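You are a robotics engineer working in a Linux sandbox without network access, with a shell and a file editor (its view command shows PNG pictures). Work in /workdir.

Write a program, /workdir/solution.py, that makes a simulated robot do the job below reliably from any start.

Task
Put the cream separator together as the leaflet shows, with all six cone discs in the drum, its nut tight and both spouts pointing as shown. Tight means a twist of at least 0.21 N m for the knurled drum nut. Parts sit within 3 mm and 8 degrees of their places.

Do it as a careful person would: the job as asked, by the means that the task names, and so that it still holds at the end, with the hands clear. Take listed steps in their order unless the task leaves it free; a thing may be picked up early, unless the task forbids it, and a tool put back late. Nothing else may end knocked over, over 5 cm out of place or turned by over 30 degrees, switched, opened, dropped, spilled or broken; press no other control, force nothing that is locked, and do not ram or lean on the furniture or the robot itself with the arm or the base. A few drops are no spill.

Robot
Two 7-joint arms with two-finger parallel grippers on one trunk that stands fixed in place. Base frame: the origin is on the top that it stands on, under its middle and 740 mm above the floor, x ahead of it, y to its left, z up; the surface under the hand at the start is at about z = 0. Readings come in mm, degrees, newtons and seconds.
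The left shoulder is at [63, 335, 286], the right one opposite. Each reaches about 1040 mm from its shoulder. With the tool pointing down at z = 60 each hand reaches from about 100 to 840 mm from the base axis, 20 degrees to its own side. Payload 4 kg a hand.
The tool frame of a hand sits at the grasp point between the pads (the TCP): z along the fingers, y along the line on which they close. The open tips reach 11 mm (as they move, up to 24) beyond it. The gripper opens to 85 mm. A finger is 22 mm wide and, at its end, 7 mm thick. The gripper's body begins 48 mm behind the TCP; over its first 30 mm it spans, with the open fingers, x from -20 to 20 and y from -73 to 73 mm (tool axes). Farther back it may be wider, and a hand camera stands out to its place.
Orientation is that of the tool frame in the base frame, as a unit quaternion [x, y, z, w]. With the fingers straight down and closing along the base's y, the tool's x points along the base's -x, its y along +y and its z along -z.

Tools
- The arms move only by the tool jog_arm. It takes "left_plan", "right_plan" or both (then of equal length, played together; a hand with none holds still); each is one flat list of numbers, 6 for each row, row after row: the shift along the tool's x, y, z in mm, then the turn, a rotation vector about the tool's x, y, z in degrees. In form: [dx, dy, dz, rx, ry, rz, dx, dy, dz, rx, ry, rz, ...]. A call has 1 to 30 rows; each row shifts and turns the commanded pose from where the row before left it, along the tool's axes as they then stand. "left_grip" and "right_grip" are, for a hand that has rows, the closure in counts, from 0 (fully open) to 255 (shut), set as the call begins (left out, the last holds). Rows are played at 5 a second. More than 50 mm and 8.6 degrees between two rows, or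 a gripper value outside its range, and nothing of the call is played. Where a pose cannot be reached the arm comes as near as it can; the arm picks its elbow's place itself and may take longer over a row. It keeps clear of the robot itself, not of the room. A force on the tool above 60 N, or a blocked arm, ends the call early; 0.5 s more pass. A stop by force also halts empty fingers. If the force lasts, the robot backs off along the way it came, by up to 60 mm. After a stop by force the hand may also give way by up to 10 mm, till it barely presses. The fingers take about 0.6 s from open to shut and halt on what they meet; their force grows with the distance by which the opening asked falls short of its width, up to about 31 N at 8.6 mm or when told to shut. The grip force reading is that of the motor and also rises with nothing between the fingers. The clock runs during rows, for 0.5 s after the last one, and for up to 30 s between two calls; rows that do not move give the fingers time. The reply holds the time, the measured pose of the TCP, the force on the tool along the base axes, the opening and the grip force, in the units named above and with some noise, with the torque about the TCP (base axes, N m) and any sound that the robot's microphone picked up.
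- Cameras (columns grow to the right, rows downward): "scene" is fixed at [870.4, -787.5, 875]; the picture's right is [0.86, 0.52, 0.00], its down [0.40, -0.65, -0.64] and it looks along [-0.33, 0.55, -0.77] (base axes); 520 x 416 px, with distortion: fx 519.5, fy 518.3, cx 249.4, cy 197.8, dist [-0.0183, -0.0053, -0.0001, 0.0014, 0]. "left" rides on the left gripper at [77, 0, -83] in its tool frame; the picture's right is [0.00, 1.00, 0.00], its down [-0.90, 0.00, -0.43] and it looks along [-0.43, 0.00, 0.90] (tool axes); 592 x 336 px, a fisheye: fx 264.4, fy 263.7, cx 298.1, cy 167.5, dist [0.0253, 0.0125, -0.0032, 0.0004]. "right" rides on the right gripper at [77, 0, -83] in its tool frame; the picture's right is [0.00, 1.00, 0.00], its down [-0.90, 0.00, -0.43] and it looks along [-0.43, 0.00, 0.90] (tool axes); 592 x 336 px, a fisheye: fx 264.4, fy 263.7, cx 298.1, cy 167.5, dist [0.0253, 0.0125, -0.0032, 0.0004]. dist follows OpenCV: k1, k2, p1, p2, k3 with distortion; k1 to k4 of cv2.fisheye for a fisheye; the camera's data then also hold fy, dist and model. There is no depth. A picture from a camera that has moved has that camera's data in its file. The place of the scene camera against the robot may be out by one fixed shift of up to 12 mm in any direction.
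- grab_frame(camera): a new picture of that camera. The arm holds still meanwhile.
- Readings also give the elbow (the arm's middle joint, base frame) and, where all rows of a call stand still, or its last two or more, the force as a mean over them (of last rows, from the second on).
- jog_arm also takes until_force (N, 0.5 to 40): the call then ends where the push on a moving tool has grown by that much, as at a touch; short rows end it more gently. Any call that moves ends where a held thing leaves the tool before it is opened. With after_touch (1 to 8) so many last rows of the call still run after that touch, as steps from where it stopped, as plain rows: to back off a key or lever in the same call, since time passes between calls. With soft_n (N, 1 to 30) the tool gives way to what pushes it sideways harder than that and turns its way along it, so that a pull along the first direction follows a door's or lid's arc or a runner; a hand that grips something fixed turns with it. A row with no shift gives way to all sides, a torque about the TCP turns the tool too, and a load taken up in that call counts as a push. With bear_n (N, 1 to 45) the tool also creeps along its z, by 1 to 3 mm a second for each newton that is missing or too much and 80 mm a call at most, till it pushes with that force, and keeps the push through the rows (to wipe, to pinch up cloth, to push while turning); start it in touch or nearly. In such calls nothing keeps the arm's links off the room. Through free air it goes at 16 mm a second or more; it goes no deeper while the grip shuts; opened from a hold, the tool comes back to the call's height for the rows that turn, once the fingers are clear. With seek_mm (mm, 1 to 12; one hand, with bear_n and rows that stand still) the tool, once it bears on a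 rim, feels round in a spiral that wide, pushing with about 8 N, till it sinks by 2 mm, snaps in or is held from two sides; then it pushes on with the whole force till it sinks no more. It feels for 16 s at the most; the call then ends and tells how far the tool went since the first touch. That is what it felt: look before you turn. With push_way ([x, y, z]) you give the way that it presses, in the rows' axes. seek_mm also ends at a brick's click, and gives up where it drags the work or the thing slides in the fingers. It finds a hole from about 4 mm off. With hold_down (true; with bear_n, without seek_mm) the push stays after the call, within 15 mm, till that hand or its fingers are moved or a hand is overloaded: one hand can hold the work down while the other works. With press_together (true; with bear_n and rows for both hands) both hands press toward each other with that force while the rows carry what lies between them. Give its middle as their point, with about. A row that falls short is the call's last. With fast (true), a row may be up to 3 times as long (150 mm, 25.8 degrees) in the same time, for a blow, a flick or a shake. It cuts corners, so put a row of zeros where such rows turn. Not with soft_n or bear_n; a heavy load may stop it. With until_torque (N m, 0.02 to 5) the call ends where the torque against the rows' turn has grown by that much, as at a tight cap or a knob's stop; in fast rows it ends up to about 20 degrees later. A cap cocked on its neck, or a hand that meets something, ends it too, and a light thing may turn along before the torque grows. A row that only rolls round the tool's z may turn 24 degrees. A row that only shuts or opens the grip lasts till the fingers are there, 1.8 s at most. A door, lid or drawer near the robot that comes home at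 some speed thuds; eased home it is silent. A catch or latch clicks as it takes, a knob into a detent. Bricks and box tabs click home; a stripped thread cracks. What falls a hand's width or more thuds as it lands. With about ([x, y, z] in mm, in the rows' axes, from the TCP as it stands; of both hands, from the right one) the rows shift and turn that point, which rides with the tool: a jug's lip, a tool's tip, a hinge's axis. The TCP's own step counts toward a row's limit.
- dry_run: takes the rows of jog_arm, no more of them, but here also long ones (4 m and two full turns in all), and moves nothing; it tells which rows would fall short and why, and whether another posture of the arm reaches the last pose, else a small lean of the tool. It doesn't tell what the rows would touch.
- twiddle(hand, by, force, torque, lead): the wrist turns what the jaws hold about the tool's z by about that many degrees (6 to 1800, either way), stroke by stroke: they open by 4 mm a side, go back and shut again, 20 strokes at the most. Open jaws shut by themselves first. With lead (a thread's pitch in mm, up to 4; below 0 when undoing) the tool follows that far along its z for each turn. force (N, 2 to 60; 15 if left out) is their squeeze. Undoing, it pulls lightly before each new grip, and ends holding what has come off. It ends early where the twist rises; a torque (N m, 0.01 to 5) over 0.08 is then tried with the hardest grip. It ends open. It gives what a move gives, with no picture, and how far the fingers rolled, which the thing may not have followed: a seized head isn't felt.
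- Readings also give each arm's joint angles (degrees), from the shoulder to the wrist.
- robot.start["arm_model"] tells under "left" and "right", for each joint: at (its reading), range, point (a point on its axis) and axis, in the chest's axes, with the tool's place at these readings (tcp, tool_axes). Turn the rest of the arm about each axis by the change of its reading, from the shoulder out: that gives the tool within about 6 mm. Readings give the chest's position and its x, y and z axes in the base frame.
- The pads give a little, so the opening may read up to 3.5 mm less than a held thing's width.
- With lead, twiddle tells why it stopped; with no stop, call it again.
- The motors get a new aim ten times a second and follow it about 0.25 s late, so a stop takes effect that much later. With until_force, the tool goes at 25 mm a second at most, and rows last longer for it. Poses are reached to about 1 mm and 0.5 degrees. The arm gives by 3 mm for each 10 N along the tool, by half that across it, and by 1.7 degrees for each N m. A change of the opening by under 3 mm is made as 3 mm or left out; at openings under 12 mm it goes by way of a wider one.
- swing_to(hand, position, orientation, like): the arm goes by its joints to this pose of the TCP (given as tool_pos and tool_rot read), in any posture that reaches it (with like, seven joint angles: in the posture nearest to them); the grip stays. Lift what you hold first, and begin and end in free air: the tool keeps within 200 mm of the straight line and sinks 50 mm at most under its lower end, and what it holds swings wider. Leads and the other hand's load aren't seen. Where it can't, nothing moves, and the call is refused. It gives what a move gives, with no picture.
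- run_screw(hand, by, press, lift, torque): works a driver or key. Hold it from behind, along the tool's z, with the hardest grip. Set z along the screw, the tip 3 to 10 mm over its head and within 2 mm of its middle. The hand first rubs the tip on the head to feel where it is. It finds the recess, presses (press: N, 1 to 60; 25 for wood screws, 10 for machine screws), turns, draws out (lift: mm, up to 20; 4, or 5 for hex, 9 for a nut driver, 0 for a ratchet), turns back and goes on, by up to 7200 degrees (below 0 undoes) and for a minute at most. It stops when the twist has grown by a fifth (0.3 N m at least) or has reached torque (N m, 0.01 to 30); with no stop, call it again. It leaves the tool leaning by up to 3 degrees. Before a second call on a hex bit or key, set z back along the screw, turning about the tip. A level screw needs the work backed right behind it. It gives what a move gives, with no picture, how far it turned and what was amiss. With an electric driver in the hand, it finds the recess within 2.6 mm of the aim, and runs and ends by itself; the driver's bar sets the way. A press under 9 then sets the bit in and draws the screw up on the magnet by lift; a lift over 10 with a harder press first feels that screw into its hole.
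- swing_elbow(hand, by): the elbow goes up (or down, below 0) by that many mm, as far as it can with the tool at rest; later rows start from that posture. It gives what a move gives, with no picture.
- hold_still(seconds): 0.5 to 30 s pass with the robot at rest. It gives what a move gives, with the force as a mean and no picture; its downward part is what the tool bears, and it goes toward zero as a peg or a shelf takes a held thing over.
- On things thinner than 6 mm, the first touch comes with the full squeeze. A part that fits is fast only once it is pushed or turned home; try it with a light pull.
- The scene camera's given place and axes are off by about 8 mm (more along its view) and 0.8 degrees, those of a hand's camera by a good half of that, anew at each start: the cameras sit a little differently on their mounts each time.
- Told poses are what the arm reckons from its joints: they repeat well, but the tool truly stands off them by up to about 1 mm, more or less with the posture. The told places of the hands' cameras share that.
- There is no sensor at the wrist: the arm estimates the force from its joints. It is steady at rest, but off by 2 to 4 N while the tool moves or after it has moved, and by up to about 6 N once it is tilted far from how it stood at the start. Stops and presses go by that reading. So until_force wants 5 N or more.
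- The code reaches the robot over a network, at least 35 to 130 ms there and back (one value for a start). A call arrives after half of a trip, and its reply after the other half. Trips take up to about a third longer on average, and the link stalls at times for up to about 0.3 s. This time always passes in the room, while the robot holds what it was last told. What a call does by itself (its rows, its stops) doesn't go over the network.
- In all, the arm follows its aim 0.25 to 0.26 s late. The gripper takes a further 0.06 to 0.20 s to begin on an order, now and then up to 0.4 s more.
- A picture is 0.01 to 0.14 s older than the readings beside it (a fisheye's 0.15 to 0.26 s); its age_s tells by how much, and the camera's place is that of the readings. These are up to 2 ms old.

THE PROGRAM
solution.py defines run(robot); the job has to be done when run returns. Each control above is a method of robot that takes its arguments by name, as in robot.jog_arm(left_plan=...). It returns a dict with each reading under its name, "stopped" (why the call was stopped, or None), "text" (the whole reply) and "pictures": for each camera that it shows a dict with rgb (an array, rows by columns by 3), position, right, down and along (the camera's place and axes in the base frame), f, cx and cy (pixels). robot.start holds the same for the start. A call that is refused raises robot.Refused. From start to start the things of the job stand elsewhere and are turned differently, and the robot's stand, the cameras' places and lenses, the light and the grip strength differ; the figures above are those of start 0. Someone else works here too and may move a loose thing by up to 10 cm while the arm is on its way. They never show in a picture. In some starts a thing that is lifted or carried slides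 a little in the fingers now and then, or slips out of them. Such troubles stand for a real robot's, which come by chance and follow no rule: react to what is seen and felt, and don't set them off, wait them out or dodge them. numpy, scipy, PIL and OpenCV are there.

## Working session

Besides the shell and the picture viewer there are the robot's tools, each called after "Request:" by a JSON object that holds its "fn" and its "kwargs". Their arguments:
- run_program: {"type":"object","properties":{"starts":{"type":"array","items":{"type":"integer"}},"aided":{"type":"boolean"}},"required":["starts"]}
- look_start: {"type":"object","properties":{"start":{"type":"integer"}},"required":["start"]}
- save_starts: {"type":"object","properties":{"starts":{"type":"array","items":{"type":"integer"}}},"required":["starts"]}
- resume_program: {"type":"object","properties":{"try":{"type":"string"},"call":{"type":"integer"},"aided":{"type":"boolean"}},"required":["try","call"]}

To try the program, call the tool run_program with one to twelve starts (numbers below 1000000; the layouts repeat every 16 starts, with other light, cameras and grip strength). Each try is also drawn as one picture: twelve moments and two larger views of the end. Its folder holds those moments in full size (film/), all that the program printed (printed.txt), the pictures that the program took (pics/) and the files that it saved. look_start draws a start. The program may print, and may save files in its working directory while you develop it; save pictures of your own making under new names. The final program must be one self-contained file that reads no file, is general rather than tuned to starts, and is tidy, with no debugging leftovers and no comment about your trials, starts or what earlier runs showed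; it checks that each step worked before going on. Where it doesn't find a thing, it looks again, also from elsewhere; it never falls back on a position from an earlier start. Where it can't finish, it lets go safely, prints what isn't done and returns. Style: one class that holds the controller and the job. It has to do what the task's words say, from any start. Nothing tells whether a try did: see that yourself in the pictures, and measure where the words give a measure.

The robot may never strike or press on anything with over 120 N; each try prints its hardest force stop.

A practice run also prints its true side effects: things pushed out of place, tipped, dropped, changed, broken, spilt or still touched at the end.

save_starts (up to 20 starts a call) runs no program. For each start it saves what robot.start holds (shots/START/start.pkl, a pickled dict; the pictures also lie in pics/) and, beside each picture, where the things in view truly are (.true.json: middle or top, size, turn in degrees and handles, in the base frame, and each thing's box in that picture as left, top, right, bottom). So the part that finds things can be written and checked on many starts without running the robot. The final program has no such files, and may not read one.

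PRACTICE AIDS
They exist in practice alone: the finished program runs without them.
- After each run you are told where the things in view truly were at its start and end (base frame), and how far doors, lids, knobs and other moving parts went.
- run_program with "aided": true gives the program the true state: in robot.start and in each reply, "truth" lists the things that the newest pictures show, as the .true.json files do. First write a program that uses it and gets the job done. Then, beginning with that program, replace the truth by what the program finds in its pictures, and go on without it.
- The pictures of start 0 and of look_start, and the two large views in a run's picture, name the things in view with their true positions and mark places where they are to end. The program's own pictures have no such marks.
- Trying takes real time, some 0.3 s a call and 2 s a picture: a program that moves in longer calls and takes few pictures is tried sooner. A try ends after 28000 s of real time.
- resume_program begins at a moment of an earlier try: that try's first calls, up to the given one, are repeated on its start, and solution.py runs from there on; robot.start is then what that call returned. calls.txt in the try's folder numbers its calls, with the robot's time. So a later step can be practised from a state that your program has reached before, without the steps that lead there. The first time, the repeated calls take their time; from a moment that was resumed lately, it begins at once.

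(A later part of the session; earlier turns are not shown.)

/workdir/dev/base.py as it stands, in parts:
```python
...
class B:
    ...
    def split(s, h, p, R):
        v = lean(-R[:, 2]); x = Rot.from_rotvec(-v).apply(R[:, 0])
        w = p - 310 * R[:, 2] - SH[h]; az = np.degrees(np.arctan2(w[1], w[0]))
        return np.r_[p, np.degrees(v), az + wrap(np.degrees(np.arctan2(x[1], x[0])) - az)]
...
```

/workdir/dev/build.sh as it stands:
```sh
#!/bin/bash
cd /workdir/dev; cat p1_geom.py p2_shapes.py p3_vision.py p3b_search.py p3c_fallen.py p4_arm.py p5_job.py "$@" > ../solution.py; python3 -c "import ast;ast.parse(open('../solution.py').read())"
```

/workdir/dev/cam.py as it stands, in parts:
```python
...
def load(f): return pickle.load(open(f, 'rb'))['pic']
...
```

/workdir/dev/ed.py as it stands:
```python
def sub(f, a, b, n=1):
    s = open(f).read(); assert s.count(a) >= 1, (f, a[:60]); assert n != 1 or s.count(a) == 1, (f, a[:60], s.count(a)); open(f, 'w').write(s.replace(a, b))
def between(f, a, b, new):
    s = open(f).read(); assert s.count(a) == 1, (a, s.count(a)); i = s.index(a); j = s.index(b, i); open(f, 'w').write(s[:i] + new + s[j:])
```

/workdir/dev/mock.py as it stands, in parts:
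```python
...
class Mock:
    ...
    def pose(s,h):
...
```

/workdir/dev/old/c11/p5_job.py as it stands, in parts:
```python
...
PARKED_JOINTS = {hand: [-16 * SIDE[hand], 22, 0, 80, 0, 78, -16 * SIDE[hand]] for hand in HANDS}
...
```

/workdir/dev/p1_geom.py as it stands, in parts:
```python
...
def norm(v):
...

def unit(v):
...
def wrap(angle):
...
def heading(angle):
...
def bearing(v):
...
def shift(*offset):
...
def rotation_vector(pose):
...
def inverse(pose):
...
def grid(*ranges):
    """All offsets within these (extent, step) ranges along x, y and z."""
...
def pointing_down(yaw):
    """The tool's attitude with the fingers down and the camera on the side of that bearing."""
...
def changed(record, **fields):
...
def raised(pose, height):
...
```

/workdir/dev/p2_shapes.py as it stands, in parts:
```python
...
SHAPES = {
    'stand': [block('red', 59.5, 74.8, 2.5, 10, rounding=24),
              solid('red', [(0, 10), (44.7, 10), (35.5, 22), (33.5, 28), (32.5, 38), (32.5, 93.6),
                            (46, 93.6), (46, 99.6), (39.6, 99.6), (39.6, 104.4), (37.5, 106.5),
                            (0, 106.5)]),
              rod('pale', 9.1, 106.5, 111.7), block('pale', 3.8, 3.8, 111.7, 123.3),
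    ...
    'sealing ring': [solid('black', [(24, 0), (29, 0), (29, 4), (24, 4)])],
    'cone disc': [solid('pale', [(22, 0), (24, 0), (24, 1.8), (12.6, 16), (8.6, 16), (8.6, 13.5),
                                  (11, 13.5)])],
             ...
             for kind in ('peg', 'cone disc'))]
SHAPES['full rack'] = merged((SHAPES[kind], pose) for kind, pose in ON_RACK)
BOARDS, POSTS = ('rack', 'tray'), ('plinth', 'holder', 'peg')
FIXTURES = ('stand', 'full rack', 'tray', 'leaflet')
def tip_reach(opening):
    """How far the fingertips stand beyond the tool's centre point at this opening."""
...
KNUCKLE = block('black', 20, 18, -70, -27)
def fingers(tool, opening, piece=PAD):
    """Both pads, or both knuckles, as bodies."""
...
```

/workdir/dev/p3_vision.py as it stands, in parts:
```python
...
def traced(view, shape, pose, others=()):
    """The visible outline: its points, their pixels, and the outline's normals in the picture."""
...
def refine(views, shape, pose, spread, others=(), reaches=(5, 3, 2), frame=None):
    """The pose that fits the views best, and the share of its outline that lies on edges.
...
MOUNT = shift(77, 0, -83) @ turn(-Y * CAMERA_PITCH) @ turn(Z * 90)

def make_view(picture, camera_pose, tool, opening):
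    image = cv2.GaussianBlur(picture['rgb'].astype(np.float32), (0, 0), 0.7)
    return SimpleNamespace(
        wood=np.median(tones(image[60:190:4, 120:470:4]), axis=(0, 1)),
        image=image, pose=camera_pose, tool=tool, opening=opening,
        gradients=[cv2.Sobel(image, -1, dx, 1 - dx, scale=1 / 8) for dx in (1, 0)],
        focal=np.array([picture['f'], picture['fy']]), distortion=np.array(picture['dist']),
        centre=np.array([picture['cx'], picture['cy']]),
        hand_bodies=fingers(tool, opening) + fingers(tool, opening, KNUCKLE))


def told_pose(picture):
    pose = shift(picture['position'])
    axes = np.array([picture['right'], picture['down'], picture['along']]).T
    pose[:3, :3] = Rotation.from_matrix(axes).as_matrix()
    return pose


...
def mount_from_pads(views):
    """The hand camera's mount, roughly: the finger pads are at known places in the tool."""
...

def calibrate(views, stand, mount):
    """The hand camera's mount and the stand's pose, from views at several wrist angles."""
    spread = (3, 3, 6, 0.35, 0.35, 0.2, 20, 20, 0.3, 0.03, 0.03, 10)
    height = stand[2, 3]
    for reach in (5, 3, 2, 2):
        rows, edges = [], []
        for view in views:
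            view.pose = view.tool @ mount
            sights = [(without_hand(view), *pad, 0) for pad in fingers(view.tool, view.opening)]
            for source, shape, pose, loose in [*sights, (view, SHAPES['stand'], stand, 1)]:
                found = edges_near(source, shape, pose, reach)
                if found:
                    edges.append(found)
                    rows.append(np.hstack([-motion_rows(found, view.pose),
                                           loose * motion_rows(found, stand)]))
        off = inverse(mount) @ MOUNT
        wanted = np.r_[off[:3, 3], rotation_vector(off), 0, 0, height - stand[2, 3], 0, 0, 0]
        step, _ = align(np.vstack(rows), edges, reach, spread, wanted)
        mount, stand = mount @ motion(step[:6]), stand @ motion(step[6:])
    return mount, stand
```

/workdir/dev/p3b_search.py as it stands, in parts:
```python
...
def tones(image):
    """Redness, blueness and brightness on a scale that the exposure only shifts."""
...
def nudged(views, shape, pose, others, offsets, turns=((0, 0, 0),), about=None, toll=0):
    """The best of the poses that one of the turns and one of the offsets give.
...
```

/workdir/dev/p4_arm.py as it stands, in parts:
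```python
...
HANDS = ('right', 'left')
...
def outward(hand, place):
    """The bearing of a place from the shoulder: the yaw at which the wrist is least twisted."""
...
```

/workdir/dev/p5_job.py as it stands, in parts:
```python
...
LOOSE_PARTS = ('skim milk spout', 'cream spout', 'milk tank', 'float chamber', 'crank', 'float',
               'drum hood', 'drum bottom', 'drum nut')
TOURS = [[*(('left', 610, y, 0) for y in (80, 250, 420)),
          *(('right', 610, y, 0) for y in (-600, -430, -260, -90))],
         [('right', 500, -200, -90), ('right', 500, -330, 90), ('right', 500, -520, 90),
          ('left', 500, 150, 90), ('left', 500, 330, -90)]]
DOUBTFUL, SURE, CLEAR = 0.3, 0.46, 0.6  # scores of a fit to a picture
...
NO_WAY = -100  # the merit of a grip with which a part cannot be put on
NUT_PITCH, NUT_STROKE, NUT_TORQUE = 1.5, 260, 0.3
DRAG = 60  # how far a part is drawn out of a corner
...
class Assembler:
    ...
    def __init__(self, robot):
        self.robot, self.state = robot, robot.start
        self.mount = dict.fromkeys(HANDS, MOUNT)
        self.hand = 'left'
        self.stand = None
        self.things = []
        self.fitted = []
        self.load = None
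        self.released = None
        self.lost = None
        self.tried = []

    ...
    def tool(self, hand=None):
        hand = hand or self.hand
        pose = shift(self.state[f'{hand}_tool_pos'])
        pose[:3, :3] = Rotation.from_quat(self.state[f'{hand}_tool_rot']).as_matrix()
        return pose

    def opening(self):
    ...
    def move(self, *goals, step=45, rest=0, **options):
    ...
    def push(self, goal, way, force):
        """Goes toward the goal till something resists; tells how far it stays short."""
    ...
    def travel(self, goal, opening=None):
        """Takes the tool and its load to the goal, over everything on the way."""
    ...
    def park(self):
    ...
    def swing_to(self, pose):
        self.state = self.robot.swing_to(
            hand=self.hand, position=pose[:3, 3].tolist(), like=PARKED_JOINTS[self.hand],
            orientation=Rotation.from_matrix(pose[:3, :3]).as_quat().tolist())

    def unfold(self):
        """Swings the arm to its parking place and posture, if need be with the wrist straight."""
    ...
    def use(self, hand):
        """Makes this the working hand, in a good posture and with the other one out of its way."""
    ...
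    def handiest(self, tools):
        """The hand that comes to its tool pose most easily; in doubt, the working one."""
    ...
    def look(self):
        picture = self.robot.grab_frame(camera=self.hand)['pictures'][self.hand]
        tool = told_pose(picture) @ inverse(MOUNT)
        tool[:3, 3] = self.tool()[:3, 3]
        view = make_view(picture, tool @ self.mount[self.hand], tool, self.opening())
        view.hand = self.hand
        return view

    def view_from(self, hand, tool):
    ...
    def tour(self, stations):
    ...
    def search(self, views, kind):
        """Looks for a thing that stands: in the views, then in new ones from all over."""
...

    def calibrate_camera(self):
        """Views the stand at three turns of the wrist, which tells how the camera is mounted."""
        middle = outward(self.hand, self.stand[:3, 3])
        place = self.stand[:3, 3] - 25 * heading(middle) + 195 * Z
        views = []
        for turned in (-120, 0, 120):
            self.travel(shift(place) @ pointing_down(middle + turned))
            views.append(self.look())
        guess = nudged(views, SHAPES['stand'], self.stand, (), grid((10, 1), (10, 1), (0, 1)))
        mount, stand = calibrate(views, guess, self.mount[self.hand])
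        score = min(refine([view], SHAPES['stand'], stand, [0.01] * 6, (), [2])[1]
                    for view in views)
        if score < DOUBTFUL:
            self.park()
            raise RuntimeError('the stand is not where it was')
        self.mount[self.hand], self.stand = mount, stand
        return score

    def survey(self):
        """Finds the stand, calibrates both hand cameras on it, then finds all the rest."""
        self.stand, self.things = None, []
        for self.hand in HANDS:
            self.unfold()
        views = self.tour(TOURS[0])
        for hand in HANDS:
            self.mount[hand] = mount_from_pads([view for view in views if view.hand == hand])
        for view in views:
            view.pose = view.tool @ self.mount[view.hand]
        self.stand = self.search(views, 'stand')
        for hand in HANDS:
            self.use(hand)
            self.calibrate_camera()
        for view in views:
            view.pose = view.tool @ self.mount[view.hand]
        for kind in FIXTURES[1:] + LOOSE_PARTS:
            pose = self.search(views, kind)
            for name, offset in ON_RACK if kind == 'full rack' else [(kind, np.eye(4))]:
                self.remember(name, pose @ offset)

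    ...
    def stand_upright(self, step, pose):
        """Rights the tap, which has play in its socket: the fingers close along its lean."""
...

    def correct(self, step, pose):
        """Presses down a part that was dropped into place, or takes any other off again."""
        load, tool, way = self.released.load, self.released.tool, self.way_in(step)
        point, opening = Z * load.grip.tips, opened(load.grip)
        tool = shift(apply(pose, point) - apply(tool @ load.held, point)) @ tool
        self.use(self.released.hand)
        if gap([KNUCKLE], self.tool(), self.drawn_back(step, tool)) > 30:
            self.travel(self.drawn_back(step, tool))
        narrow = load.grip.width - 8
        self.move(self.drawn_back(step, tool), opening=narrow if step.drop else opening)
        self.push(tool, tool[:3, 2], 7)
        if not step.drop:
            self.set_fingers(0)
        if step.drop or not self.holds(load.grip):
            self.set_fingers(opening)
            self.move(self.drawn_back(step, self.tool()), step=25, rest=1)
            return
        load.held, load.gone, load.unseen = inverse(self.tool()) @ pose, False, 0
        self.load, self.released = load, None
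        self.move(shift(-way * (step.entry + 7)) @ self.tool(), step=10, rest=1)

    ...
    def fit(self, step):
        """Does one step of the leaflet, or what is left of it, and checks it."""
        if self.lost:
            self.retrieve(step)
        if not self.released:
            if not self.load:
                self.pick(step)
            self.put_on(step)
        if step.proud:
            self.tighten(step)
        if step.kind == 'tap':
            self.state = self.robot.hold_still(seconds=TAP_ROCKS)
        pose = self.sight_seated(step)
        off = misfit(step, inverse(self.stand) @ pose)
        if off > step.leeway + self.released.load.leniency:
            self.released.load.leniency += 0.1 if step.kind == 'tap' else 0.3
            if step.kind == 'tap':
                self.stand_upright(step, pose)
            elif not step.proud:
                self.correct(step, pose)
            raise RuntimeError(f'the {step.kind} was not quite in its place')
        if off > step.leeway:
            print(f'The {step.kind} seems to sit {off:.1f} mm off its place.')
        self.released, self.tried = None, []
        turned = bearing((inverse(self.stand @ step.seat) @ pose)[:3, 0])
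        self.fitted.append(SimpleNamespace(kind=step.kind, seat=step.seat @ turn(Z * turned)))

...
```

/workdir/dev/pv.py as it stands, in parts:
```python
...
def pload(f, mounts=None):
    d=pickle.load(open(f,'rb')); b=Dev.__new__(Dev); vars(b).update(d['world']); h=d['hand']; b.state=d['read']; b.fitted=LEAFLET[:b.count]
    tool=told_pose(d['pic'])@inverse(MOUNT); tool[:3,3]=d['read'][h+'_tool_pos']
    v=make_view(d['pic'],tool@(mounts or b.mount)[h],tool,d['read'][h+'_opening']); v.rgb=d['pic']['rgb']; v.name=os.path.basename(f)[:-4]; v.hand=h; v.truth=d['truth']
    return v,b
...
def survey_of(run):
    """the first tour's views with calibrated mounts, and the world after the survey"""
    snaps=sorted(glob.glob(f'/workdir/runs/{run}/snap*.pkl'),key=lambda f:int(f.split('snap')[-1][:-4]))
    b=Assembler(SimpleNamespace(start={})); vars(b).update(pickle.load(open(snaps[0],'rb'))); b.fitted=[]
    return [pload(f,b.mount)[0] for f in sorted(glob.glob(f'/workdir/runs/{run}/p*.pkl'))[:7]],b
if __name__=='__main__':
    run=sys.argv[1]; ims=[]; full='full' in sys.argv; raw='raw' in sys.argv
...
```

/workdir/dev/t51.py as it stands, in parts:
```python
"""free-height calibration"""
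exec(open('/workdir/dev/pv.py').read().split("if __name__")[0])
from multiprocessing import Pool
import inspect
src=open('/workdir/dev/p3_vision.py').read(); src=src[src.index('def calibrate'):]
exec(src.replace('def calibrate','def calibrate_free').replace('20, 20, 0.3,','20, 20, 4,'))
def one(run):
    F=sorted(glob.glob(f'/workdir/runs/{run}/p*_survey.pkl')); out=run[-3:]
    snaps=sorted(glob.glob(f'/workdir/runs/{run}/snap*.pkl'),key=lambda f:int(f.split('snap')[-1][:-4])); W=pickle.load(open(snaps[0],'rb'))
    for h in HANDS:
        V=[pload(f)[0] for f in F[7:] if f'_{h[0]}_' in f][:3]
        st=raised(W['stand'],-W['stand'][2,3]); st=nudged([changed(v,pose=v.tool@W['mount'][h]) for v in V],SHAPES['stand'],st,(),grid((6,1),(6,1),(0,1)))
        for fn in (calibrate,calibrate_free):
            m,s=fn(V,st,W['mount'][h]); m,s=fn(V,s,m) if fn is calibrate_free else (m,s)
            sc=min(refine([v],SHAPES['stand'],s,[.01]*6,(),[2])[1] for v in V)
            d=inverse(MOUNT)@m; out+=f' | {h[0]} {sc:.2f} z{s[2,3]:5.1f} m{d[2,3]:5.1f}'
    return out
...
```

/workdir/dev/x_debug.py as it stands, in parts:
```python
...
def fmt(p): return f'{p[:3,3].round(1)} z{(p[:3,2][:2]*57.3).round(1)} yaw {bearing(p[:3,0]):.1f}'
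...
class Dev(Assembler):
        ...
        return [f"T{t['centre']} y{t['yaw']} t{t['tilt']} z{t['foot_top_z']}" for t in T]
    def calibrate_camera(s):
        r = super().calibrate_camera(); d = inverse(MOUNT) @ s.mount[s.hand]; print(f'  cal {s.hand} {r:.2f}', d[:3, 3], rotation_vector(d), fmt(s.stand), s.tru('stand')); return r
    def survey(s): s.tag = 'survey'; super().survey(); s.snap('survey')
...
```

```bash
cd /workdir/dev; export OMP_NUM_THREADS=1 OPENBLAS_NUM_THREADS=1
cat > t52.py <<'EOF'
"""height error over the table"""
exec(open('/workdir/dev/pv.py').read().split("if __name__")[0])
src=open('/workdir/dev/p3_vision.py').read(); src=src[src.index('def calibrate'):]
exec(src.replace('def calibrate','def calibrate_free').replace('20, 20, 0.3,','20, 20, 4,'))
run=sys.argv[1]; h=sys.argv[2]
F=sorted(glob.glob(f'/workdir/runs/{run}/p*.pkl'))
snaps=sorted(glob.glob(f'/workdir/runs/{run}/snap*.pkl'),key=lambda f:int(f.split('snap')[-1][:-4])); W=pickle.load(open(snaps[0],'rb'))
V=[pload(f)[0] for f in F[7:] if f'_{h[0]}_survey' in f][:3]
st=raised(W['stand'],-W['stand'][2,3]); st=nudged([changed(v,pose=v.tool@W['mount'][h]) for v in V],SHAPES['stand'],st,(),grid((6,1),(6,1),(0,1)))
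m,s=calibrate_free(V,st,W['mount'][h]); m,s=calibrate_free(V,s,m); d=inverse(MOUNT)@m
print('mount',d[:3,3],rotation_vector(d),'stand',fmt(s))
for f in F[:int(sys.argv[3])]:
    if f'_{h[0]}_' not in os.path.basename(f)[5:8]: continue
    v,b=pload(f,{h:m}); out=f'{v.name[:16]} {v.tool[:3,3].round()} q{np.round(b.state[h+"_joint angles"]).astype(int)}'
    things=[t for t in (b.things or W['things']) if t.kind in('rack','peg','cone disc','plinth')]
    rack=things[0].pose if things[0].kind=='rack' else [t for t in things if t.kind=='rack'][0].pose
    for name,sh,p in (('stand',SHAPES['stand'],s),('rack',SHAPES['full rack'],rack)):
        if len(traced(v,sh,p)[0])<200: continue
        g=nudged([v],sh,p,(),grid((12,1.5),(12,1.5),(6,1.5)))
        q,sc=refine([v],sh,g,(4,4,4,.03,.03,2),(),(4,3,2,2))
        if sc>.3: out+=f' | {name} {sc:.2f} {q[:3,3].round(1)}'
    print(out)
EOF
python3 t52.py 054_start151 right 48 > /tmp/a.txt & python3 t52.py 054_start154 right 30 > /tmp/b.txt; wait; grep -v "sealing_ri.*q.*XX" /tmp/a.txt | awk 'NR<17 || NR>34' | cut -c1-170; cut -c1-170 /tmp/b.txt
```

```text
mount [ 4.88 -0.74  1.75] [-0.49  0.43  0.06] stand [519.4 -86.4  -3.6] z[ 0.1 -0. ] yaw 104.6
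p0010_r_survey [ 609. -600.  300.] q[-20  45  20  41 -14  95  32] | stand 0.62 [518.8 -81.7  -1.4] | rack 0.63 [ 543.4 -309.9   -2.1]
p0012_r_survey [ 610. -430.  300.] q[ -1  36  20  58 -12  88  18] | stand 0.65 [515.2 -83.    0.3] | rack 0.66 [ 541.  -310.1   -2.6]
p0014_r_survey [ 611. -260.  300.] q[ 16  35  18  59 -10  87  -1] | stand 0.57 [518.5 -85.6  -2.9] | rack 0.70 [ 542.7 -313.5   -4.3]
p0016_r_survey [610. -90. 300.] q[ 30  43  18  46 -12  93 -17] | stand 0.56 [517.6 -86.2  -5.9] | rack 0.59 [ 543.  -314.4   -2.9]
p0018_r_survey [502. -97. 196.] q[  51   35   39   86  -23   68 -100] | stand 0.57 [519.2 -86.7  -4.7] | rack 0.79 [ 544.  -315.4   -5. ]
p0020_r_survey [502. -98. 196.] q[33 31  9 85 -5 64  5] | stand 0.65 [519.4 -86.3  -3.6] | rack 0.61 [ 543.5 -313.7   -3.3]
p0022_r_survey [502. -98. 194.] q[ 15  33 -20  85  12  64 111] | stand 0.58 [519.1 -86.3  -2.2] | rack 0.51 [ 544.6 -314.7   -3.4]
p0047_r_drum_bot [ 563. -476.  128.] q[ -7  39  16  85 -12  57  11] | stand 0.64 [516.4 -79.5  -5. ] | rack 0.62 [ 542.4 -310.1   -5.8]
p0053_r_drum_bot [523. -87. 220.] q[30 33  4 78 -2 69  2] | stand 0.43 [519.2 -86.2  -3.6] | rack 0.60 [ 543.6 -313.4   -3.1]
p0055_r_drum_bot [516. -88. 214.] q[30 31  4 81 -2 66  2] | stand 0.41 [518.9 -85.9  -4. ] | rack 0.61 [ 543.5 -313.3   -3.9]
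p0061_r_drum_bot [517. -87. 239.] q[29 30  1 78  0 70 10] | stand 0.46 [519.3 -85.6  -1.6] | rack 0.57 [ 543.8 -312.9   -2.2]
p0063_r_sealing_ [ 501. -310.   66.] q[  6  36   6 106  -6  38  16] | rack 0.57 [ 544.1 -311.    -3.8]
p0086_r_sealing_ [ 504. -309.   50.] q[  7  39   6 106  -6  36  15] | rack 0.51 [ 542.8 -310.7   -4.2]
p0089_r_sealing_ [519. -87. 222.] q[29 32  3 78 -2 70  2] | stand 0.46 [519.1 -86.3  -3.4] | rack 0.53 [ 543.4 -313.5   -3.1]
p0094_r_sealing_ [518. -88. 195.] q[30 34  2 80 -1 66  2] | stand 0.45 [519.1 -85.9  -3.5] | rack 0.55 [ 543.8 -313.3   -3.3]
p0159_r_sealing_ [519. -87. 173.] q[ 32  35   8  83  -5  63 -45] | stand 0.48 [519.5 -86.5  -2.9] | rack 0.56 [ 544.7 -313.4   -1.6]
p0161_r_cone_dis [ 585. -228.   80.] q[11 44  0 85  0 51  2] | stand 0.61 [516.8 -83.3  -4.3] | rack 0.57 [ 543.7 -312.2   -4.8]
p0163_r_cone_dis [ 588. -229.   81.] q[ 16  44   9  85  -7  52 -23] | rack 0.58 [ 544.1 -312.5   -3.8]
p0172_r_cone_dis [ 591. -230.   81.] q[ 6 45 -8 84  7 52 26] | stand 0.56 [517.7 -84.   -3.1] | rack 0.49 [ 544.2 -312.5   -5.2]
p0180_r_cone_dis [ 590. -228.   80.] q[ 20  45  16  85 -14  53 -48] | rack 0.46 [ 543.7 -313.    -4.3]
p0189_r_cone_dis [ 590. -231.   80.] q[ -7  49 -32  83  28  56 100] | rack 0.37 [ 545.9 -311.6   -2.8]
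mount [-4.46  1.42  3.85] [-0.29 -0.01 -0.15] stand [520.8 -86.3   0.4] z[ 0. -0.] yaw 89.4
p0010_r_survey [ 608. -602.  298.] q[-19  46  22  40 -16  96  33] | stand 0.62 [522.8 -85.   -2.3] | rack 0.65 [ 543.7 -313.    -2. ]
p0012_r_survey [ 611. -429.  301.] q[  0  36  21  58 -12  88  18] | stand 0.65 [521.6 -85.6   0.6] | rack 0.68 [ 542.3 -312.8   -1.1]
p0014_r_survey [ 609. -260.  300.] q[ 16  35  19  60 -11  86   0] | stand 0.61 [522.7 -87.1   4.2] | rack 0.72 [ 541.5 -312.4   -1.4]
p0016_r_survey [610. -90. 300.] q[ 29  43  17  44 -12  94 -18] | stand 0.61 [521.7 -85.6   2.8] | rack 0.61 [ 540.8 -313.2   -1.1]
p0018_r_survey [501. -98. 196.] q[  52   34   39   87  -23   66 -100] | stand 0.66 [520.7 -86.1   0.6] | rack 0.81 [ 542.5 -313.2   -2. ]
p0020_r_survey [501. -97. 195.] q[33 31  9 86 -5 64  5] | stand 0.61 [521.1 -86.3   0.6] | rack 0.62 [ 541.3 -313.8    0. ]
p0022_r_survey [501. -97. 195.] q[ 15  33 -21  85  13  65 110] | stand 0.69 [520.7 -86.4   0.2] | rack 0.54 [ 541.5 -314.    -0.3]
p0050_r_drum_bot [ 512. -469.  129.] q[ -6  34  18  97 -12  52  13] | stand 0.65 [523.3 -84.5   0.1] | rack 0.60 [ 544.  -313.3   -0.2]
p0057_r_drum_bot [521. -86. 219.] q[31 33  5 78 -3 69  3] | stand 0.41 [520.6 -86.4   0. ] | rack 0.61 [ 541.1 -313.8   -0.5]
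p0070_r_drum_bot [520. -87. 236.] q[ 39  32  19  77 -11  72 -51] | stand 0.53 [520.5 -86.1   0.6] | rack 0.68 [ 540.9 -313.4   -2. ]
p0072_r_sealing_ [ 502. -312.   67.] q[  7  36   6 106  -5  38  16] | rack 0.64 [ 542.7 -314.    -0.6]
p0095_r_sealing_ [ 503. -313.   50.] q[  5  38   5 106  -6  36  18] | rack 0.52 [ 542.3 -313.8   -0.3]
p0098_r_sealing_ [520. -85. 221.] q[29 33  2 78 -2 70  2] | stand 0.41 [519.8 -86.3  -1.1] | rack 0.59 [ 540.4 -313.7   -1.4]
p0104_r_sealing_ [519. -86. 193.] q[29 34  2 82 -2 65  2] | stand 0.45 [520.4 -86.   -0.5] | rack 0.59 [ 541.3 -313.4   -0.4]
p0106_r_cone_dis [ 583. -229.   80.] q[14 44  7 86 -6 51  8] | stand 0.61 [519.7 -84.8  -0.9] | rack 0.58 [ 542.  -313.5   -1.1]
p0112_r_cone_dis [521. -86. 228.] q[29 32  2 77 -1 71  2] | stand 0.42 [520.3 -86.6  -1. ] | rack 0.52 [ 541.  -313.7   -0.2]
p0117_r_cone_dis [521. -87. 202.] q[30 33  4 81 -2 66  2] | stand 0.45 [520.3 -86.2  -0.1] | rack 0.55 [ 541.1 -313.5   -0.2]
p0119_r_cone_dis [ 583. -314.   80.] q[ 8 43 10 89 -9 49  4] | rack 0.56 [ 542.8 -313.6   -0.2]
p0126_r_cone_dis [520. -86. 229.] q[30 32  3 77 -2 71  2] | stand 0.42 [520.3 -86.2  -0.7] | rack 0.48 [ 540.6 -313.2   -0.1]
p0131_r_cone_dis [519. -86. 203.] q[29 33  2 81 -2 66  2] | stand 0.44 [520.1 -86.2   0.4] | rack 0.52 [ 540.7 -313.4   -0. ]
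p0133_r_cone_dis [ 580. -400.   80.] q[-1 43 11 88 -9 50 14] | rack 0.54 [ 543.4 -313.    -0.8]
```

```bash
cd /workdir/runs; for r in 046_* 049_* 054_*; do echo -n "${r/_start/:} "; awk '/^-- /{on=($0 ~ /ring/)} on' $r/log.txt | sed 's/  */ /g; s/\[ /[/g; s/ \]/]/g' | grep "push short\|check" | tail -2 | sed 's/ F .*//; s/yaw.*misfit/m/; s/p0.*//' | tr '\n' ' '; echo; done; cat ../dev/res.sh; cat ../dev/e22.py
```

```text
046:102  push short -0.7 off [0.1 -0.3 -0.7]  check 0.60 [-0.3 -0.1 -0.2] z[-0.6 0.4] m 0.5  
046:103  push short -0.4 off [-0.3 -0.6 -0.4]  check 0.63 [-0.3 0.8 -0.1] z[-0. 0.8] m 0.9  
046:104  push short 0.2 off [0.4 0.6 0.2]  check 0.61 [0.7 0.3 -0.2] z[0.6 0.4] m 0.8  
046:105  push short -0.8 off [-0.6 -0.1 -0.8]  check 0.64 [-0.6 0.6 -0.2] z[-0.6 -0.] m 0.9  
046:106  push short 0.3 off [0.3 0.8 0.3]  check 0.66 [0.4 0.1 -0.2] z[0.5 0.5] m 0.5  
046:107  push short -0.6 off [-0. 0.1 -0.6]  check 0.53 [-0.3 -0.2 -0.9] z[-0.4 0.7] m 1.0  
046:108  push short -0.9 off [-0.1 -0.2 -0.9]  check 0.55 [-0.1 -0.1 0.2] z[-0.1 -0.] m 0.3  
046:109  push short -0.5 off [0.1 0.9 -0.5]  check 0.59 [0.7 -0. -1.] z[0.1 0.6] m 1.2  
046:110  push short -0.3 off [0.3 -0.4 -0.3]  check 0.70 [-0.6 -0.1 -0.3] z[-0.5 -0.3] m 0.7  
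046:111  push short -0.1 off [-1.4 -0.1 -0.1]  check 0.61 [-0.2 1.3 -0.1] z[-0.1 0.9] m 1.4  
046:112  push short -0.1 off [0.3 -0.3 -0.1]  check 0.61 [0.4 0.4 -0.3] z[0.4 0.5] m 0.7  
046:113  push short -0.5 off [0.3 -0.8 -0.5]  check 0.64 [-0.9 -0.6 -0.8] z[-0.3 0.2] m 1.4  
049:114  push short 0.0 off [-0.1 0.1 0.]  check 0.67 [0. 0.3 0.1] z[-0.1 0.6] m 0.4  
049:115  push short -0.5 off [0.5 0.3 -0.5]  check 0.56 [1. 0.1 -1.5] z[0. 0.7] m 1.8  
049:116  push short -0.2 off [0.2 0.3 -0.2]  check 0.58 [0. -0.5 -1.5] z[-0.1 -0.4] m 1.6  
049:117  push short -0.4 off [0.2 0.1 -0.4]  check 0.58 [0.5 -0.5 -1.5] z[0.4 -0.6] m 1.7  
049:118  push short -0.7 off [0.1 0.4 -0.7]  check 0.61 [0.1 0.8 -0.7] z[0. 0.4] m 1.1  
049:119  push short 0.0 off [0.8 -0.4 0.]  check 0.65 [-1. -0.3 -1.5] z[-0.4 0.5] m 1.8  
049:120  push short -0.2 off [-0.2 -0.2 -0.2]  check 0.67 [-0.9 0.7 0.4] z[-0.1 0.4] m 1.2  
049:121  push short -0.2 off [-0. 0.1 -0.2]  check 0.53 [-0. 0.2 -0.] z[-0.1 0.3] m 0.3  
049:122  push short -0.0 off [1.2 0.1 -0.]  check 0.67 [-0.8 -0.2 -0.6] z[-0.6 -0.2] m 1.1  
049:123  push short 0.1 off [-0.5 0.1 0.1]  check 0.62 [-0.3 0.2 -0.9] z[-0.3 0.2] m 0.9  
049:124  push short -0.3 off [-0.4 0.3 -0.3]  check 0.68 [0.1 0.6 -0.3] z[0.2 0.6] m 0.7  
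049:125  push short -0.8 off [0.3 0.1 -0.8]  check 0.63 [-1.1 0.1 -1.4] z[-0.5 0.4] m 1.8  
054:150  push short -0.4 off [-0.2 -0.3 -0.4]  check 0.58 [-0.4 1. -0.1] z[0. 0.3] m 1.1  
054:151  push short 13.3 off [0.6 0.6 13.3]  check 0.63 [-3. 3.6 -2.] z[-0.3 3.] m 5.1  
054:152  push short -0.5 off [0.2 0. -0.5]  check 0.68 [-1. -0.1 -0.2] z[-0.5 -0.2] m 1.1  
054:153  push short -1.2 off [0.3 -0.2 -1.2]  check 0.59 [-0.5 -0.2 -1.1] z[-0.5 0.6] m 1.2  
054:154  push short -0.7 off [-0.4 0.6 -0.7]  check 0.68 [0.4 0.8 -0.6] z[0.5 0.4] m 1.1  
054:155  push short -0.5 off [0.5 0.1 -0.5]  check 0.66 [-0.7 -0.3 -0.4] z[-0.6 -0.1] m 0.8  
054:156  push short -0.9 off [-0.6 0.4 -0.9]  check 0.66 [-0.3 0.8 -0.] z[0.5 0.4] m 0.8  
054:157  push short -0.5 off [-0.2 -0.9 -0.5]  check 0.65 [-0.8 0.1 -0.3] z[-0.7 0.2] m 0.9  
054:158  push short -1.0 off [0.1 0.2 -1.]  check 0.56 [0.4 0.2 -0.5] z[0.4 0.5] m 0.7  
054:159  push short -0.9 off [0.1 0.7 -0.9]  check 0.54 [0.4 0.1 -0.9] z[0.5 0.7] m 1.0  
054:160  push short -0.8 off [1. 0.8 -0.8]  check 0.62 [0.4 0.3 -0.2] z[0.5 0.3] m 0.5  
054:161  push short 0.8 off [0.6 -0.2 0.8]  check 0.65 [-1.2 -0.4 0.5] z[-0.3 -0.5] m 1.4  
#!/bin/bash
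# res.sh RUN SNAP : build a resume program
cd /workdir/dev; sed "s#SNAP#/workdir/runs/$1/snap$2.pkl#" r_res.py > /tmp/r_res.py; ./build.sh x_debug.py /tmp/r_res.py
class Dropper(Dev):
    plan_drop = None
    def drop(s, why):
        s.plan_drop = None; s.play([np.zeros(6)] * 5, min(s.opening() + 14, 85.3))
        s.load.gone = True; print('  DROP', why, s.load.kind, (s.tool() @ s.load.held)[:3, 3].round()); raise RuntimeError('the part was dropped on purpose')
    def move(s, *goals, **o):
        d = s.plan_drop
        if d and s.load and d[0] == 'carry' and o.get('step') == 49:
            super().move(*goals[:max(1, int(np.ceil(d[1] * len(goals))))], **o); s.drop('carry')
        if d and s.load and d[0] == 'lift' and o.get('step') == 16:
            a = s.tool(); super().move(shift((goals[0] - a)[:3, 3] * d[1]) @ a, step=16); s.drop('lift')
        if d and s.load and d[0] == 'lower' and o.get('until_force') and s.load.grip.to_seat and norm((goals[0] - s.stand)[:2, 3]) < 120 and s.tool()[2, 3] > 60:
            a = s.tool(); super().move(shift((goals[0] - a)[:3, 3] * d[1] * 0.4 + s.rng.normal(0, 1.2, 3)) @ a, step=5); s.drop('lower')
        return super().move(*goals, **o)
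    def fit(s, step):
        if s.current is not step:
            s.current = step; u = s.rng.uniform()
            s.plan_drop = None if step.kind in ('sealing ring', 'cone disc', 'float', 'float chamber') else ('carry', s.rng.uniform(0.1, 1.0)) if u < 0.72 else ('lift', s.rng.uniform(0.3, 1)) if u < 0.87 else ('lower', s.rng.uniform())
        super().fit(step)
    def assemble(s):
        try: super().assemble()
        except LookupError as e:
            if s.current.kind != 'crank' or s.load: raise
            print('Giving up: crank skipped', e); del LEAFLET[0]; s.lost = s.released = None; super().assemble()
def run(robot):
    b = Dropper(Spy(robot)); b.current = None
    b.rng = np.random.default_rng(int(abs(robot.start['right_joint angles'][0] * 1000 + robot.start['pictures']['scene']['f'] * 100)))
    LEAFLET[:] = [LEAFLET[k] for k in SUBSETS[int(b.rng.integers(len(SUBSETS)))]]
    guarded(b.run, b)
SUBSETS = [(0, 1, 2, 9, 10), (11, 12, 13, 14, 15, 16)]
```

```bash
cd /workdir/dev; cat > e23.py <<'EOF'
from ed import sub, between
f='p3_vision.py'
between(f,'def make_view(','def told_pose','''def placed(view, tool, mount):
    """The view, taken by a camera that is so mounted on a tool at this pose."""
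    hand_bodies = fingers(tool, view.opening) + fingers(tool, view.opening, KNUCKLE)
    return changed(view, tool=tool, pose=tool @ mount, hand_bodies=hand_bodies)


def make_view(picture, hand, opening):
    image = cv2.GaussianBlur(picture['rgb'].astype(np.float32), (0, 0), 0.7)
    return SimpleNamespace(
        image=image, hand=hand, opening=opening,
        wood=np.median(tones(image[60:190:4, 120:470:4]), axis=(0, 1)),
        gradients=[cv2.Sobel(image, -1, dx, 1 - dx, scale=1 / 8) for dx in (1, 0)],
        focal=np.array([picture['f'], picture['fy']]), distortion=np.array(picture['dist']),
        centre=np.array([picture['cx'], picture['cy']]))


''')
sub(f,'''    spread = (3, 3, 6, 0.35, 0.35, 0.2, 20, 20, 0.3, 0.03, 0.03, 10)
    height = stand[2, 3]
    for reach in (5, 3, 2, 2):
''','''    spread = (3, 3, 6, 0.35, 0.35, 0.2, 20, 20, 3, 0.03, 0.03, 10)
    for reach in (5, 3, 2, 2):
''')
sub(f,'''0, 0, height - stand[2, 3], 0, 0, 0]''','''0, 0, -stand[2, 3], 0, 0, 0]''')
f='p5_job.py'
sub(f,'''        self.mount = dict.fromkeys(HANDS, MOUNT)
''','''        self.mount = dict.fromkeys(HANDS, MOUNT)
        self.offset = dict.fromkeys(HANDS, np.zeros(3))
''')
sub(f,'''        pose = shift(self.state[f'{hand}_tool_pos'])
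''','''        pose = shift(self.state[f'{hand}_tool_pos'] + self.offset[hand])
''')
sub(f,'''            hand=self.hand, position=pose[:3, 3].tolist(), like=PARKED_JOINTS[self.hand],
''','''            hand=self.hand, like=PARKED_JOINTS[self.hand],
            position=(pose[:3, 3] - self.offset[self.hand]).tolist(),
''')
sub(f,'''        view = make_view(picture, tool @ self.mount[self.hand], tool, self.opening())
        view.hand = self.hand
        return view
''','''        return placed(make_view(picture, self.hand, self.opening()), tool, self.mount[self.hand])
''')
between(f,'    def calibrate_camera(self):','        for kind in FIXTURES[1:] + LOOSE_PARTS:','''    def calibrate_hand(self, known):
        """Views the stand at three turns of the wrist, which tells how the camera is mounted.

        It also tells how far the tool is off its readings, along the axes on which the stand's
        place is known already.
        """
        foot = self.stand[:3, 3] * (1, 1, 0)
        middle, views = outward(self.hand, foot), []
        for turned in (-120, 0, 120):
            self.travel(shift(foot - 25 * heading(middle) + 195 * Z) @ pointing_down(middle + turned))
            views.append(self.look())
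        guess = nudged(views, SHAPES['stand'], self.stand, (), grid((10, 1), (10, 1), (6, 2)))
        mount, stand = calibrate(views, guess, self.mount[self.hand])
        score = min(refine([view], SHAPES['stand'], stand, [0.01] * 6, (), [2])[1]
                    for view in views)
        if score < DOUBTFUL:
            self.park()
            raise RuntimeError('the stand is not where it was')
        offset = np.clip(foot - stand[:3, 3], -6, 6) * known
        self.mount[self.hand], self.offset[self.hand] = mount, offset
        self.stand = shift(offset) @ stand
        return score

    def survey(self):
        """Finds the stand, calibrates both hands on it, then finds all the rest."""
        self.stand, self.things, self.offset = None, [], dict.fromkeys(HANDS, np.zeros(3))
        for self.hand in HANDS:
            self.unfold()
        views = self.tour(TOURS[0])

        def corrected():
            return [placed(view, shift(self.offset[view.hand]) @ view.tool, self.mount[view.hand])
                    for view in views]

        for hand in HANDS:
            self.mount[hand] = mount_from_pads([view for view in views if view.hand == hand])
        self.stand = self.search(corrected(), 'stand')
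        for hand, known in zip(HANDS, (Z, X + Y + Z)):
            self.use(hand)
            self.calibrate_hand(known)
        views = corrected()
''')
sub(f,'''    def correct(self, step, pose):
        """Presses down a part that was dropped into place, or takes any other off again."""
''','''    def centre_ring(self, step, pose):
        """Pushes the ring flush with the drum bottom's rim, with the side of the shut fingers."""
        seat = (self.stand @ step.seat)[:3, 3]
        off = (pose[:3, 3] - seat) * (1, 1, 0)
        clear = norm(off) + 6

        def beside(hand, distance, height):
            middle = outward(hand, seat)
            yaw = middle + wrap(2 * (bearing(off) - middle)) / 2
            tips = seat + (DRUM_RADIUS + 11 + distance) * unit(off) + height * Z
            return shift(tips + tip_reach(0) * Z) @ pointing_down(yaw)

        self.use(self.handiest({hand: beside(hand, clear, -5) for hand in HANDS}))
        self.travel(beside(self.hand, clear, 40), 0)
        self.push(beside(self.hand, clear, -5), -Z, 7)
        self.push(beside(self.hand, -1, -5), -unit(off), 5)
        self.move(beside(self.hand, clear, -5), beside(self.hand, clear, 40), step=20)
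        self.park()

    def correct(self, step, pose):
        """Presses down a disc, which was dropped into place, or takes any other part off again."""
''')
sub(f,'''            if step.kind == 'tap':
                self.stand_upright(step, pose)
''','''            if step.kind == 'tap':
                self.stand_upright(step, pose)
            elif step.kind == 'sealing ring':
                self.centre_ring(step, pose)
''')
sub(f,'''NUT_PITCH, NUT_STROKE''','''DRUM_RADIUS = 29
NUT_PITCH, NUT_STROKE''')
f='x_debug.py'
sub(f,'''    def calibrate_camera(s):
        r = super().calibrate_camera(); d = inverse(MOUNT) @ s.mount[s.hand]; print(f'  cal {s.hand} {r:.2f}', d[:3, 3],''','''    def calibrate_hand(s, known):
        r = super().calibrate_hand(known); d = inverse(MOUNT) @ s.mount[s.hand]; print(f'  cal {s.hand} {r:.2f} offset', s.offset[s.hand], d[:3, 3],''')
f='pv.py'
sub(f,'''tool[:3,3]=d['read'][h+'_tool_pos']
    v=make_view(d['pic'],tool@(mounts or b.mount)[h],tool,d['read'][h+'_opening']);''','''vars(b).setdefault('offset',dict.fromkeys(HANDS,np.zeros(3))); tool[:3,3]=d['read'][h+'_tool_pos']+b.offset[h]
    v=placed(make_view(d['pic'],h,d['read'][h+'_opening']),tool,(mounts or b.mount)[h]);''')
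EOF
python3 e23.py; export OMP_NUM_THREADS=1 OPENBLAS_NUM_THREADS=1
cat > t53.py <<'EOF'
"""calibration with made-up errors of the told height"""
exec(open('/workdir/dev/pv.py').read().split("if __name__")[0])
from multiprocessing import Pool
def one(run):
    F=sorted(glob.glob(f'/workdir/runs/{run}/p*_survey.pkl')); out=run[-3:]
    for h in HANDS:
        L=[pload(f) for f in F[7:] if f'_{h[0]}_' in f][:3]; b=L[0][1]; out+=' |'
        for dz in (0,-4,4):
            V=[placed(v,raised(v.tool,dz),b.mount[h]) for v,_ in L]
            g=nudged(V,SHAPES['stand'],b.stand,(),grid((10,1),(10,1),(6,2)))
            m,s=calibrate(V,g,b.mount[h])
            sc=min(refine([v],SHAPES['stand'],s,[.01]*6,(),[2])[1] for v in V)
            d=inverse(MOUNT)@m; out+=f' {sc:.2f} z{s[2,3]-dz:4.1f} m{d[2,3]:5.1f},'
    return out
with Pool(2) as P:
    for l in P.imap(one,[os.path.basename(r) for r in sorted(glob.glob('/workdir/runs/054_*')+glob.glob('/workdir/runs/049_*'))]): print(l)
EOF
python3 t53.py; ./build.sh x_debug.py r_all.py; python3 mock.py 6
```

```text
114 | 0.67 z-0.2 m  6.3, 0.67 z-0.1 m  6.3, 0.67 z-0.3 m  6.3, | 0.59 z 0.1 m  3.8, 0.59 z 0.2 m  3.8, 0.59 z-0.0 m  3.8,
115 | 0.59 z-0.1 m  5.2, 0.59 z-0.0 m  5.2, 0.60 z-0.2 m  5.2, | 0.44 z 0.3 m  4.4, 0.44 z 0.4 m  4.4, 0.43 z 0.2 m  4.4,
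116 | 0.61 z 0.8 m -2.6, 0.61 z 0.9 m -2.6, 0.61 z 0.7 m -2.6, | 0.54 z 0.4 m  1.5, 0.54 z 0.5 m  1.5, 0.54 z 0.3 m  1.5,
117 | 0.59 z 0.4 m -0.1, 0.59 z 0.5 m -0.1, 0.60 z 0.3 m -0.1, | 0.48 z 0.2 m -8.6, 0.48 z 0.4 m -8.6, 0.48 z 0.1 m -8.6,
118 | 0.65 z 0.1 m  8.1, 0.65 z 0.2 m  8.1, 0.65 z 0.0 m  8.1, | 0.59 z-0.1 m 10.9, 0.59 z 0.0 m 10.9, 0.59 z-0.1 m 10.9,
119 | 0.62 z 0.1 m -1.4, 0.62 z 0.2 m -1.4, 0.62 z-0.0 m -1.4, | 0.56 z 0.6 m  2.2, 0.56 z 0.7 m  2.2, 0.56 z 0.5 m  2.3,
120 | 0.60 z 0.3 m -2.7, 0.60 z 0.5 m -2.8, 0.60 z 0.2 m -2.7, | 0.56 z 0.4 m  7.1, 0.56 z 0.5 m  7.1, 0.56 z 0.3 m  7.1,
121 | 0.65 z 0.5 m-11.1, 0.64 z 0.7 m-11.1, 0.65 z 0.4 m-11.0, | 0.54 z 0.2 m  0.3, 0.54 z 0.3 m  0.3, 0.54 z 0.1 m  0.3,
122 | 0.64 z 0.2 m -1.4, 0.64 z 0.3 m -1.4, 0.64 z 0.1 m -1.3, | 0.52 z 0.3 m  3.9, 0.52 z 0.4 m  3.9, 0.52 z 0.2 m  3.9,
123 | 0.67 z 0.3 m  5.3, 0.67 z 0.4 m  5.3, 0.67 z 0.2 m  5.3, | 0.54 z 1.0 m -8.5, 0.54 z 1.1 m -8.5, 0.54 z 0.9 m -8.5,
124 | 0.64 z 0.2 m -4.1, 0.64 z 0.3 m -4.1, 0.64 z 0.1 m -4.1, | 0.49 z 0.4 m  6.6, 0.49 z 0.5 m  6.6, 0.49 z 0.3 m  6.6,
125 | 0.52 z-0.6 m -1.9, 0.52 z-0.5 m -1.9, 0.53 z-0.8 m -1.9, | 0.54 z 1.0 m -1.5, 0.54 z 1.1 m -1.5, 0.54 z 0.9 m -1.5,
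150 | 0.59 z 0.6 m  4.7, 0.59 z 0.7 m  4.7, 0.59 z 0.5 m  4.7, | 0.60 z 1.4 m -4.2, 0.60 z 1.5 m -4.2, 0.60 z 1.3 m -4.2,
151 | 0.51 z-3.5 m  1.7, 0.50 z-3.3 m  1.7, 0.51 z-3.7 m  1.7, | 0.49 z-0.2 m -1.9, 0.49 z-0.1 m -1.9, 0.50 z-0.3 m -1.9,
152 | 0.69 z-0.1 m  7.1, 0.69 z-0.0 m  7.1, 0.69 z-0.2 m  7.1, | 0.57 z-0.7 m -6.4, 0.57 z-0.6 m -6.4, 0.57 z-0.8 m -6.3,
153 | 0.57 z 0.2 m -1.9, 0.57 z 0.3 m -1.9, 0.58 z 0.0 m -1.9, | 0.52 z 0.7 m  2.6, 0.52 z 0.8 m  2.6, 0.51 z 0.6 m  2.6,
154 | 0.60 z 0.3 m  3.9, 0.60 z 0.4 m  3.8, 0.60 z 0.3 m  3.9, | 0.55 z-0.5 m -2.8, 0.54 z-0.4 m -2.8, 0.55 z-0.6 m -2.7,
155 | 0.69 z-0.1 m -6.3, 0.69 z 0.0 m -6.3, 0.69 z-0.2 m -6.3, | 0.55 z 0.2 m  2.0, 0.55 z 0.2 m  2.0, 0.55 z 0.1 m  2.0,
156 | 0.63 z 0.6 m-11.1, 0.63 z 0.7 m-11.1, 0.63 z 0.5 m-11.0, | 0.56 z 0.2 m  4.9, 0.56 z 0.3 m  4.9, 0.56 z 0.1 m  4.9,
157 | 0.69 z-0.1 m 12.7, 0.69 z-0.0 m 12.7, 0.69 z-0.2 m 12.7, | 0.49 z 0.3 m  0.6, 0.49 z 0.4 m  0.6, 0.49 z 0.1 m  0.6,
158 | 0.58 z 0.4 m -0.5, 0.58 z 0.5 m -0.5, 0.58 z 0.3 m -0.5, | 0.47 z 0.1 m  3.8, 0.47 z 0.3 m  3.7, 0.47 z-0.1 m  3.9,
159 | 0.58 z 0.8 m -6.9, 0.58 z 1.0 m -6.9, 0.58 z 0.7 m -6.9, | 0.60 z 0.3 m  8.1, 0.60 z 0.4 m  8.0, 0.60 z 0.3 m  8.1,
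160 | 0.64 z 0.3 m -1.5, 0.63 z 0.4 m -1.5, 0.64 z 0.2 m -1.4, | 0.57 z 0.5 m -3.7, 0.57 z 0.6 m -3.8, 0.57 z 0.4 m -3.7,
161 | 0.62 z 0.5 m -0.2, 0.62 z 0.6 m -0.2, 0.62 z 0.4 m -0.2, | 0.52 z 0.3 m -1.1, 0.52 z 0.4 m -1.1, 0.52 z 0.2 m -1.1,
17 fitted; finished ; t 449.0000000000001 ['skim milk spout needed another grip.']
```

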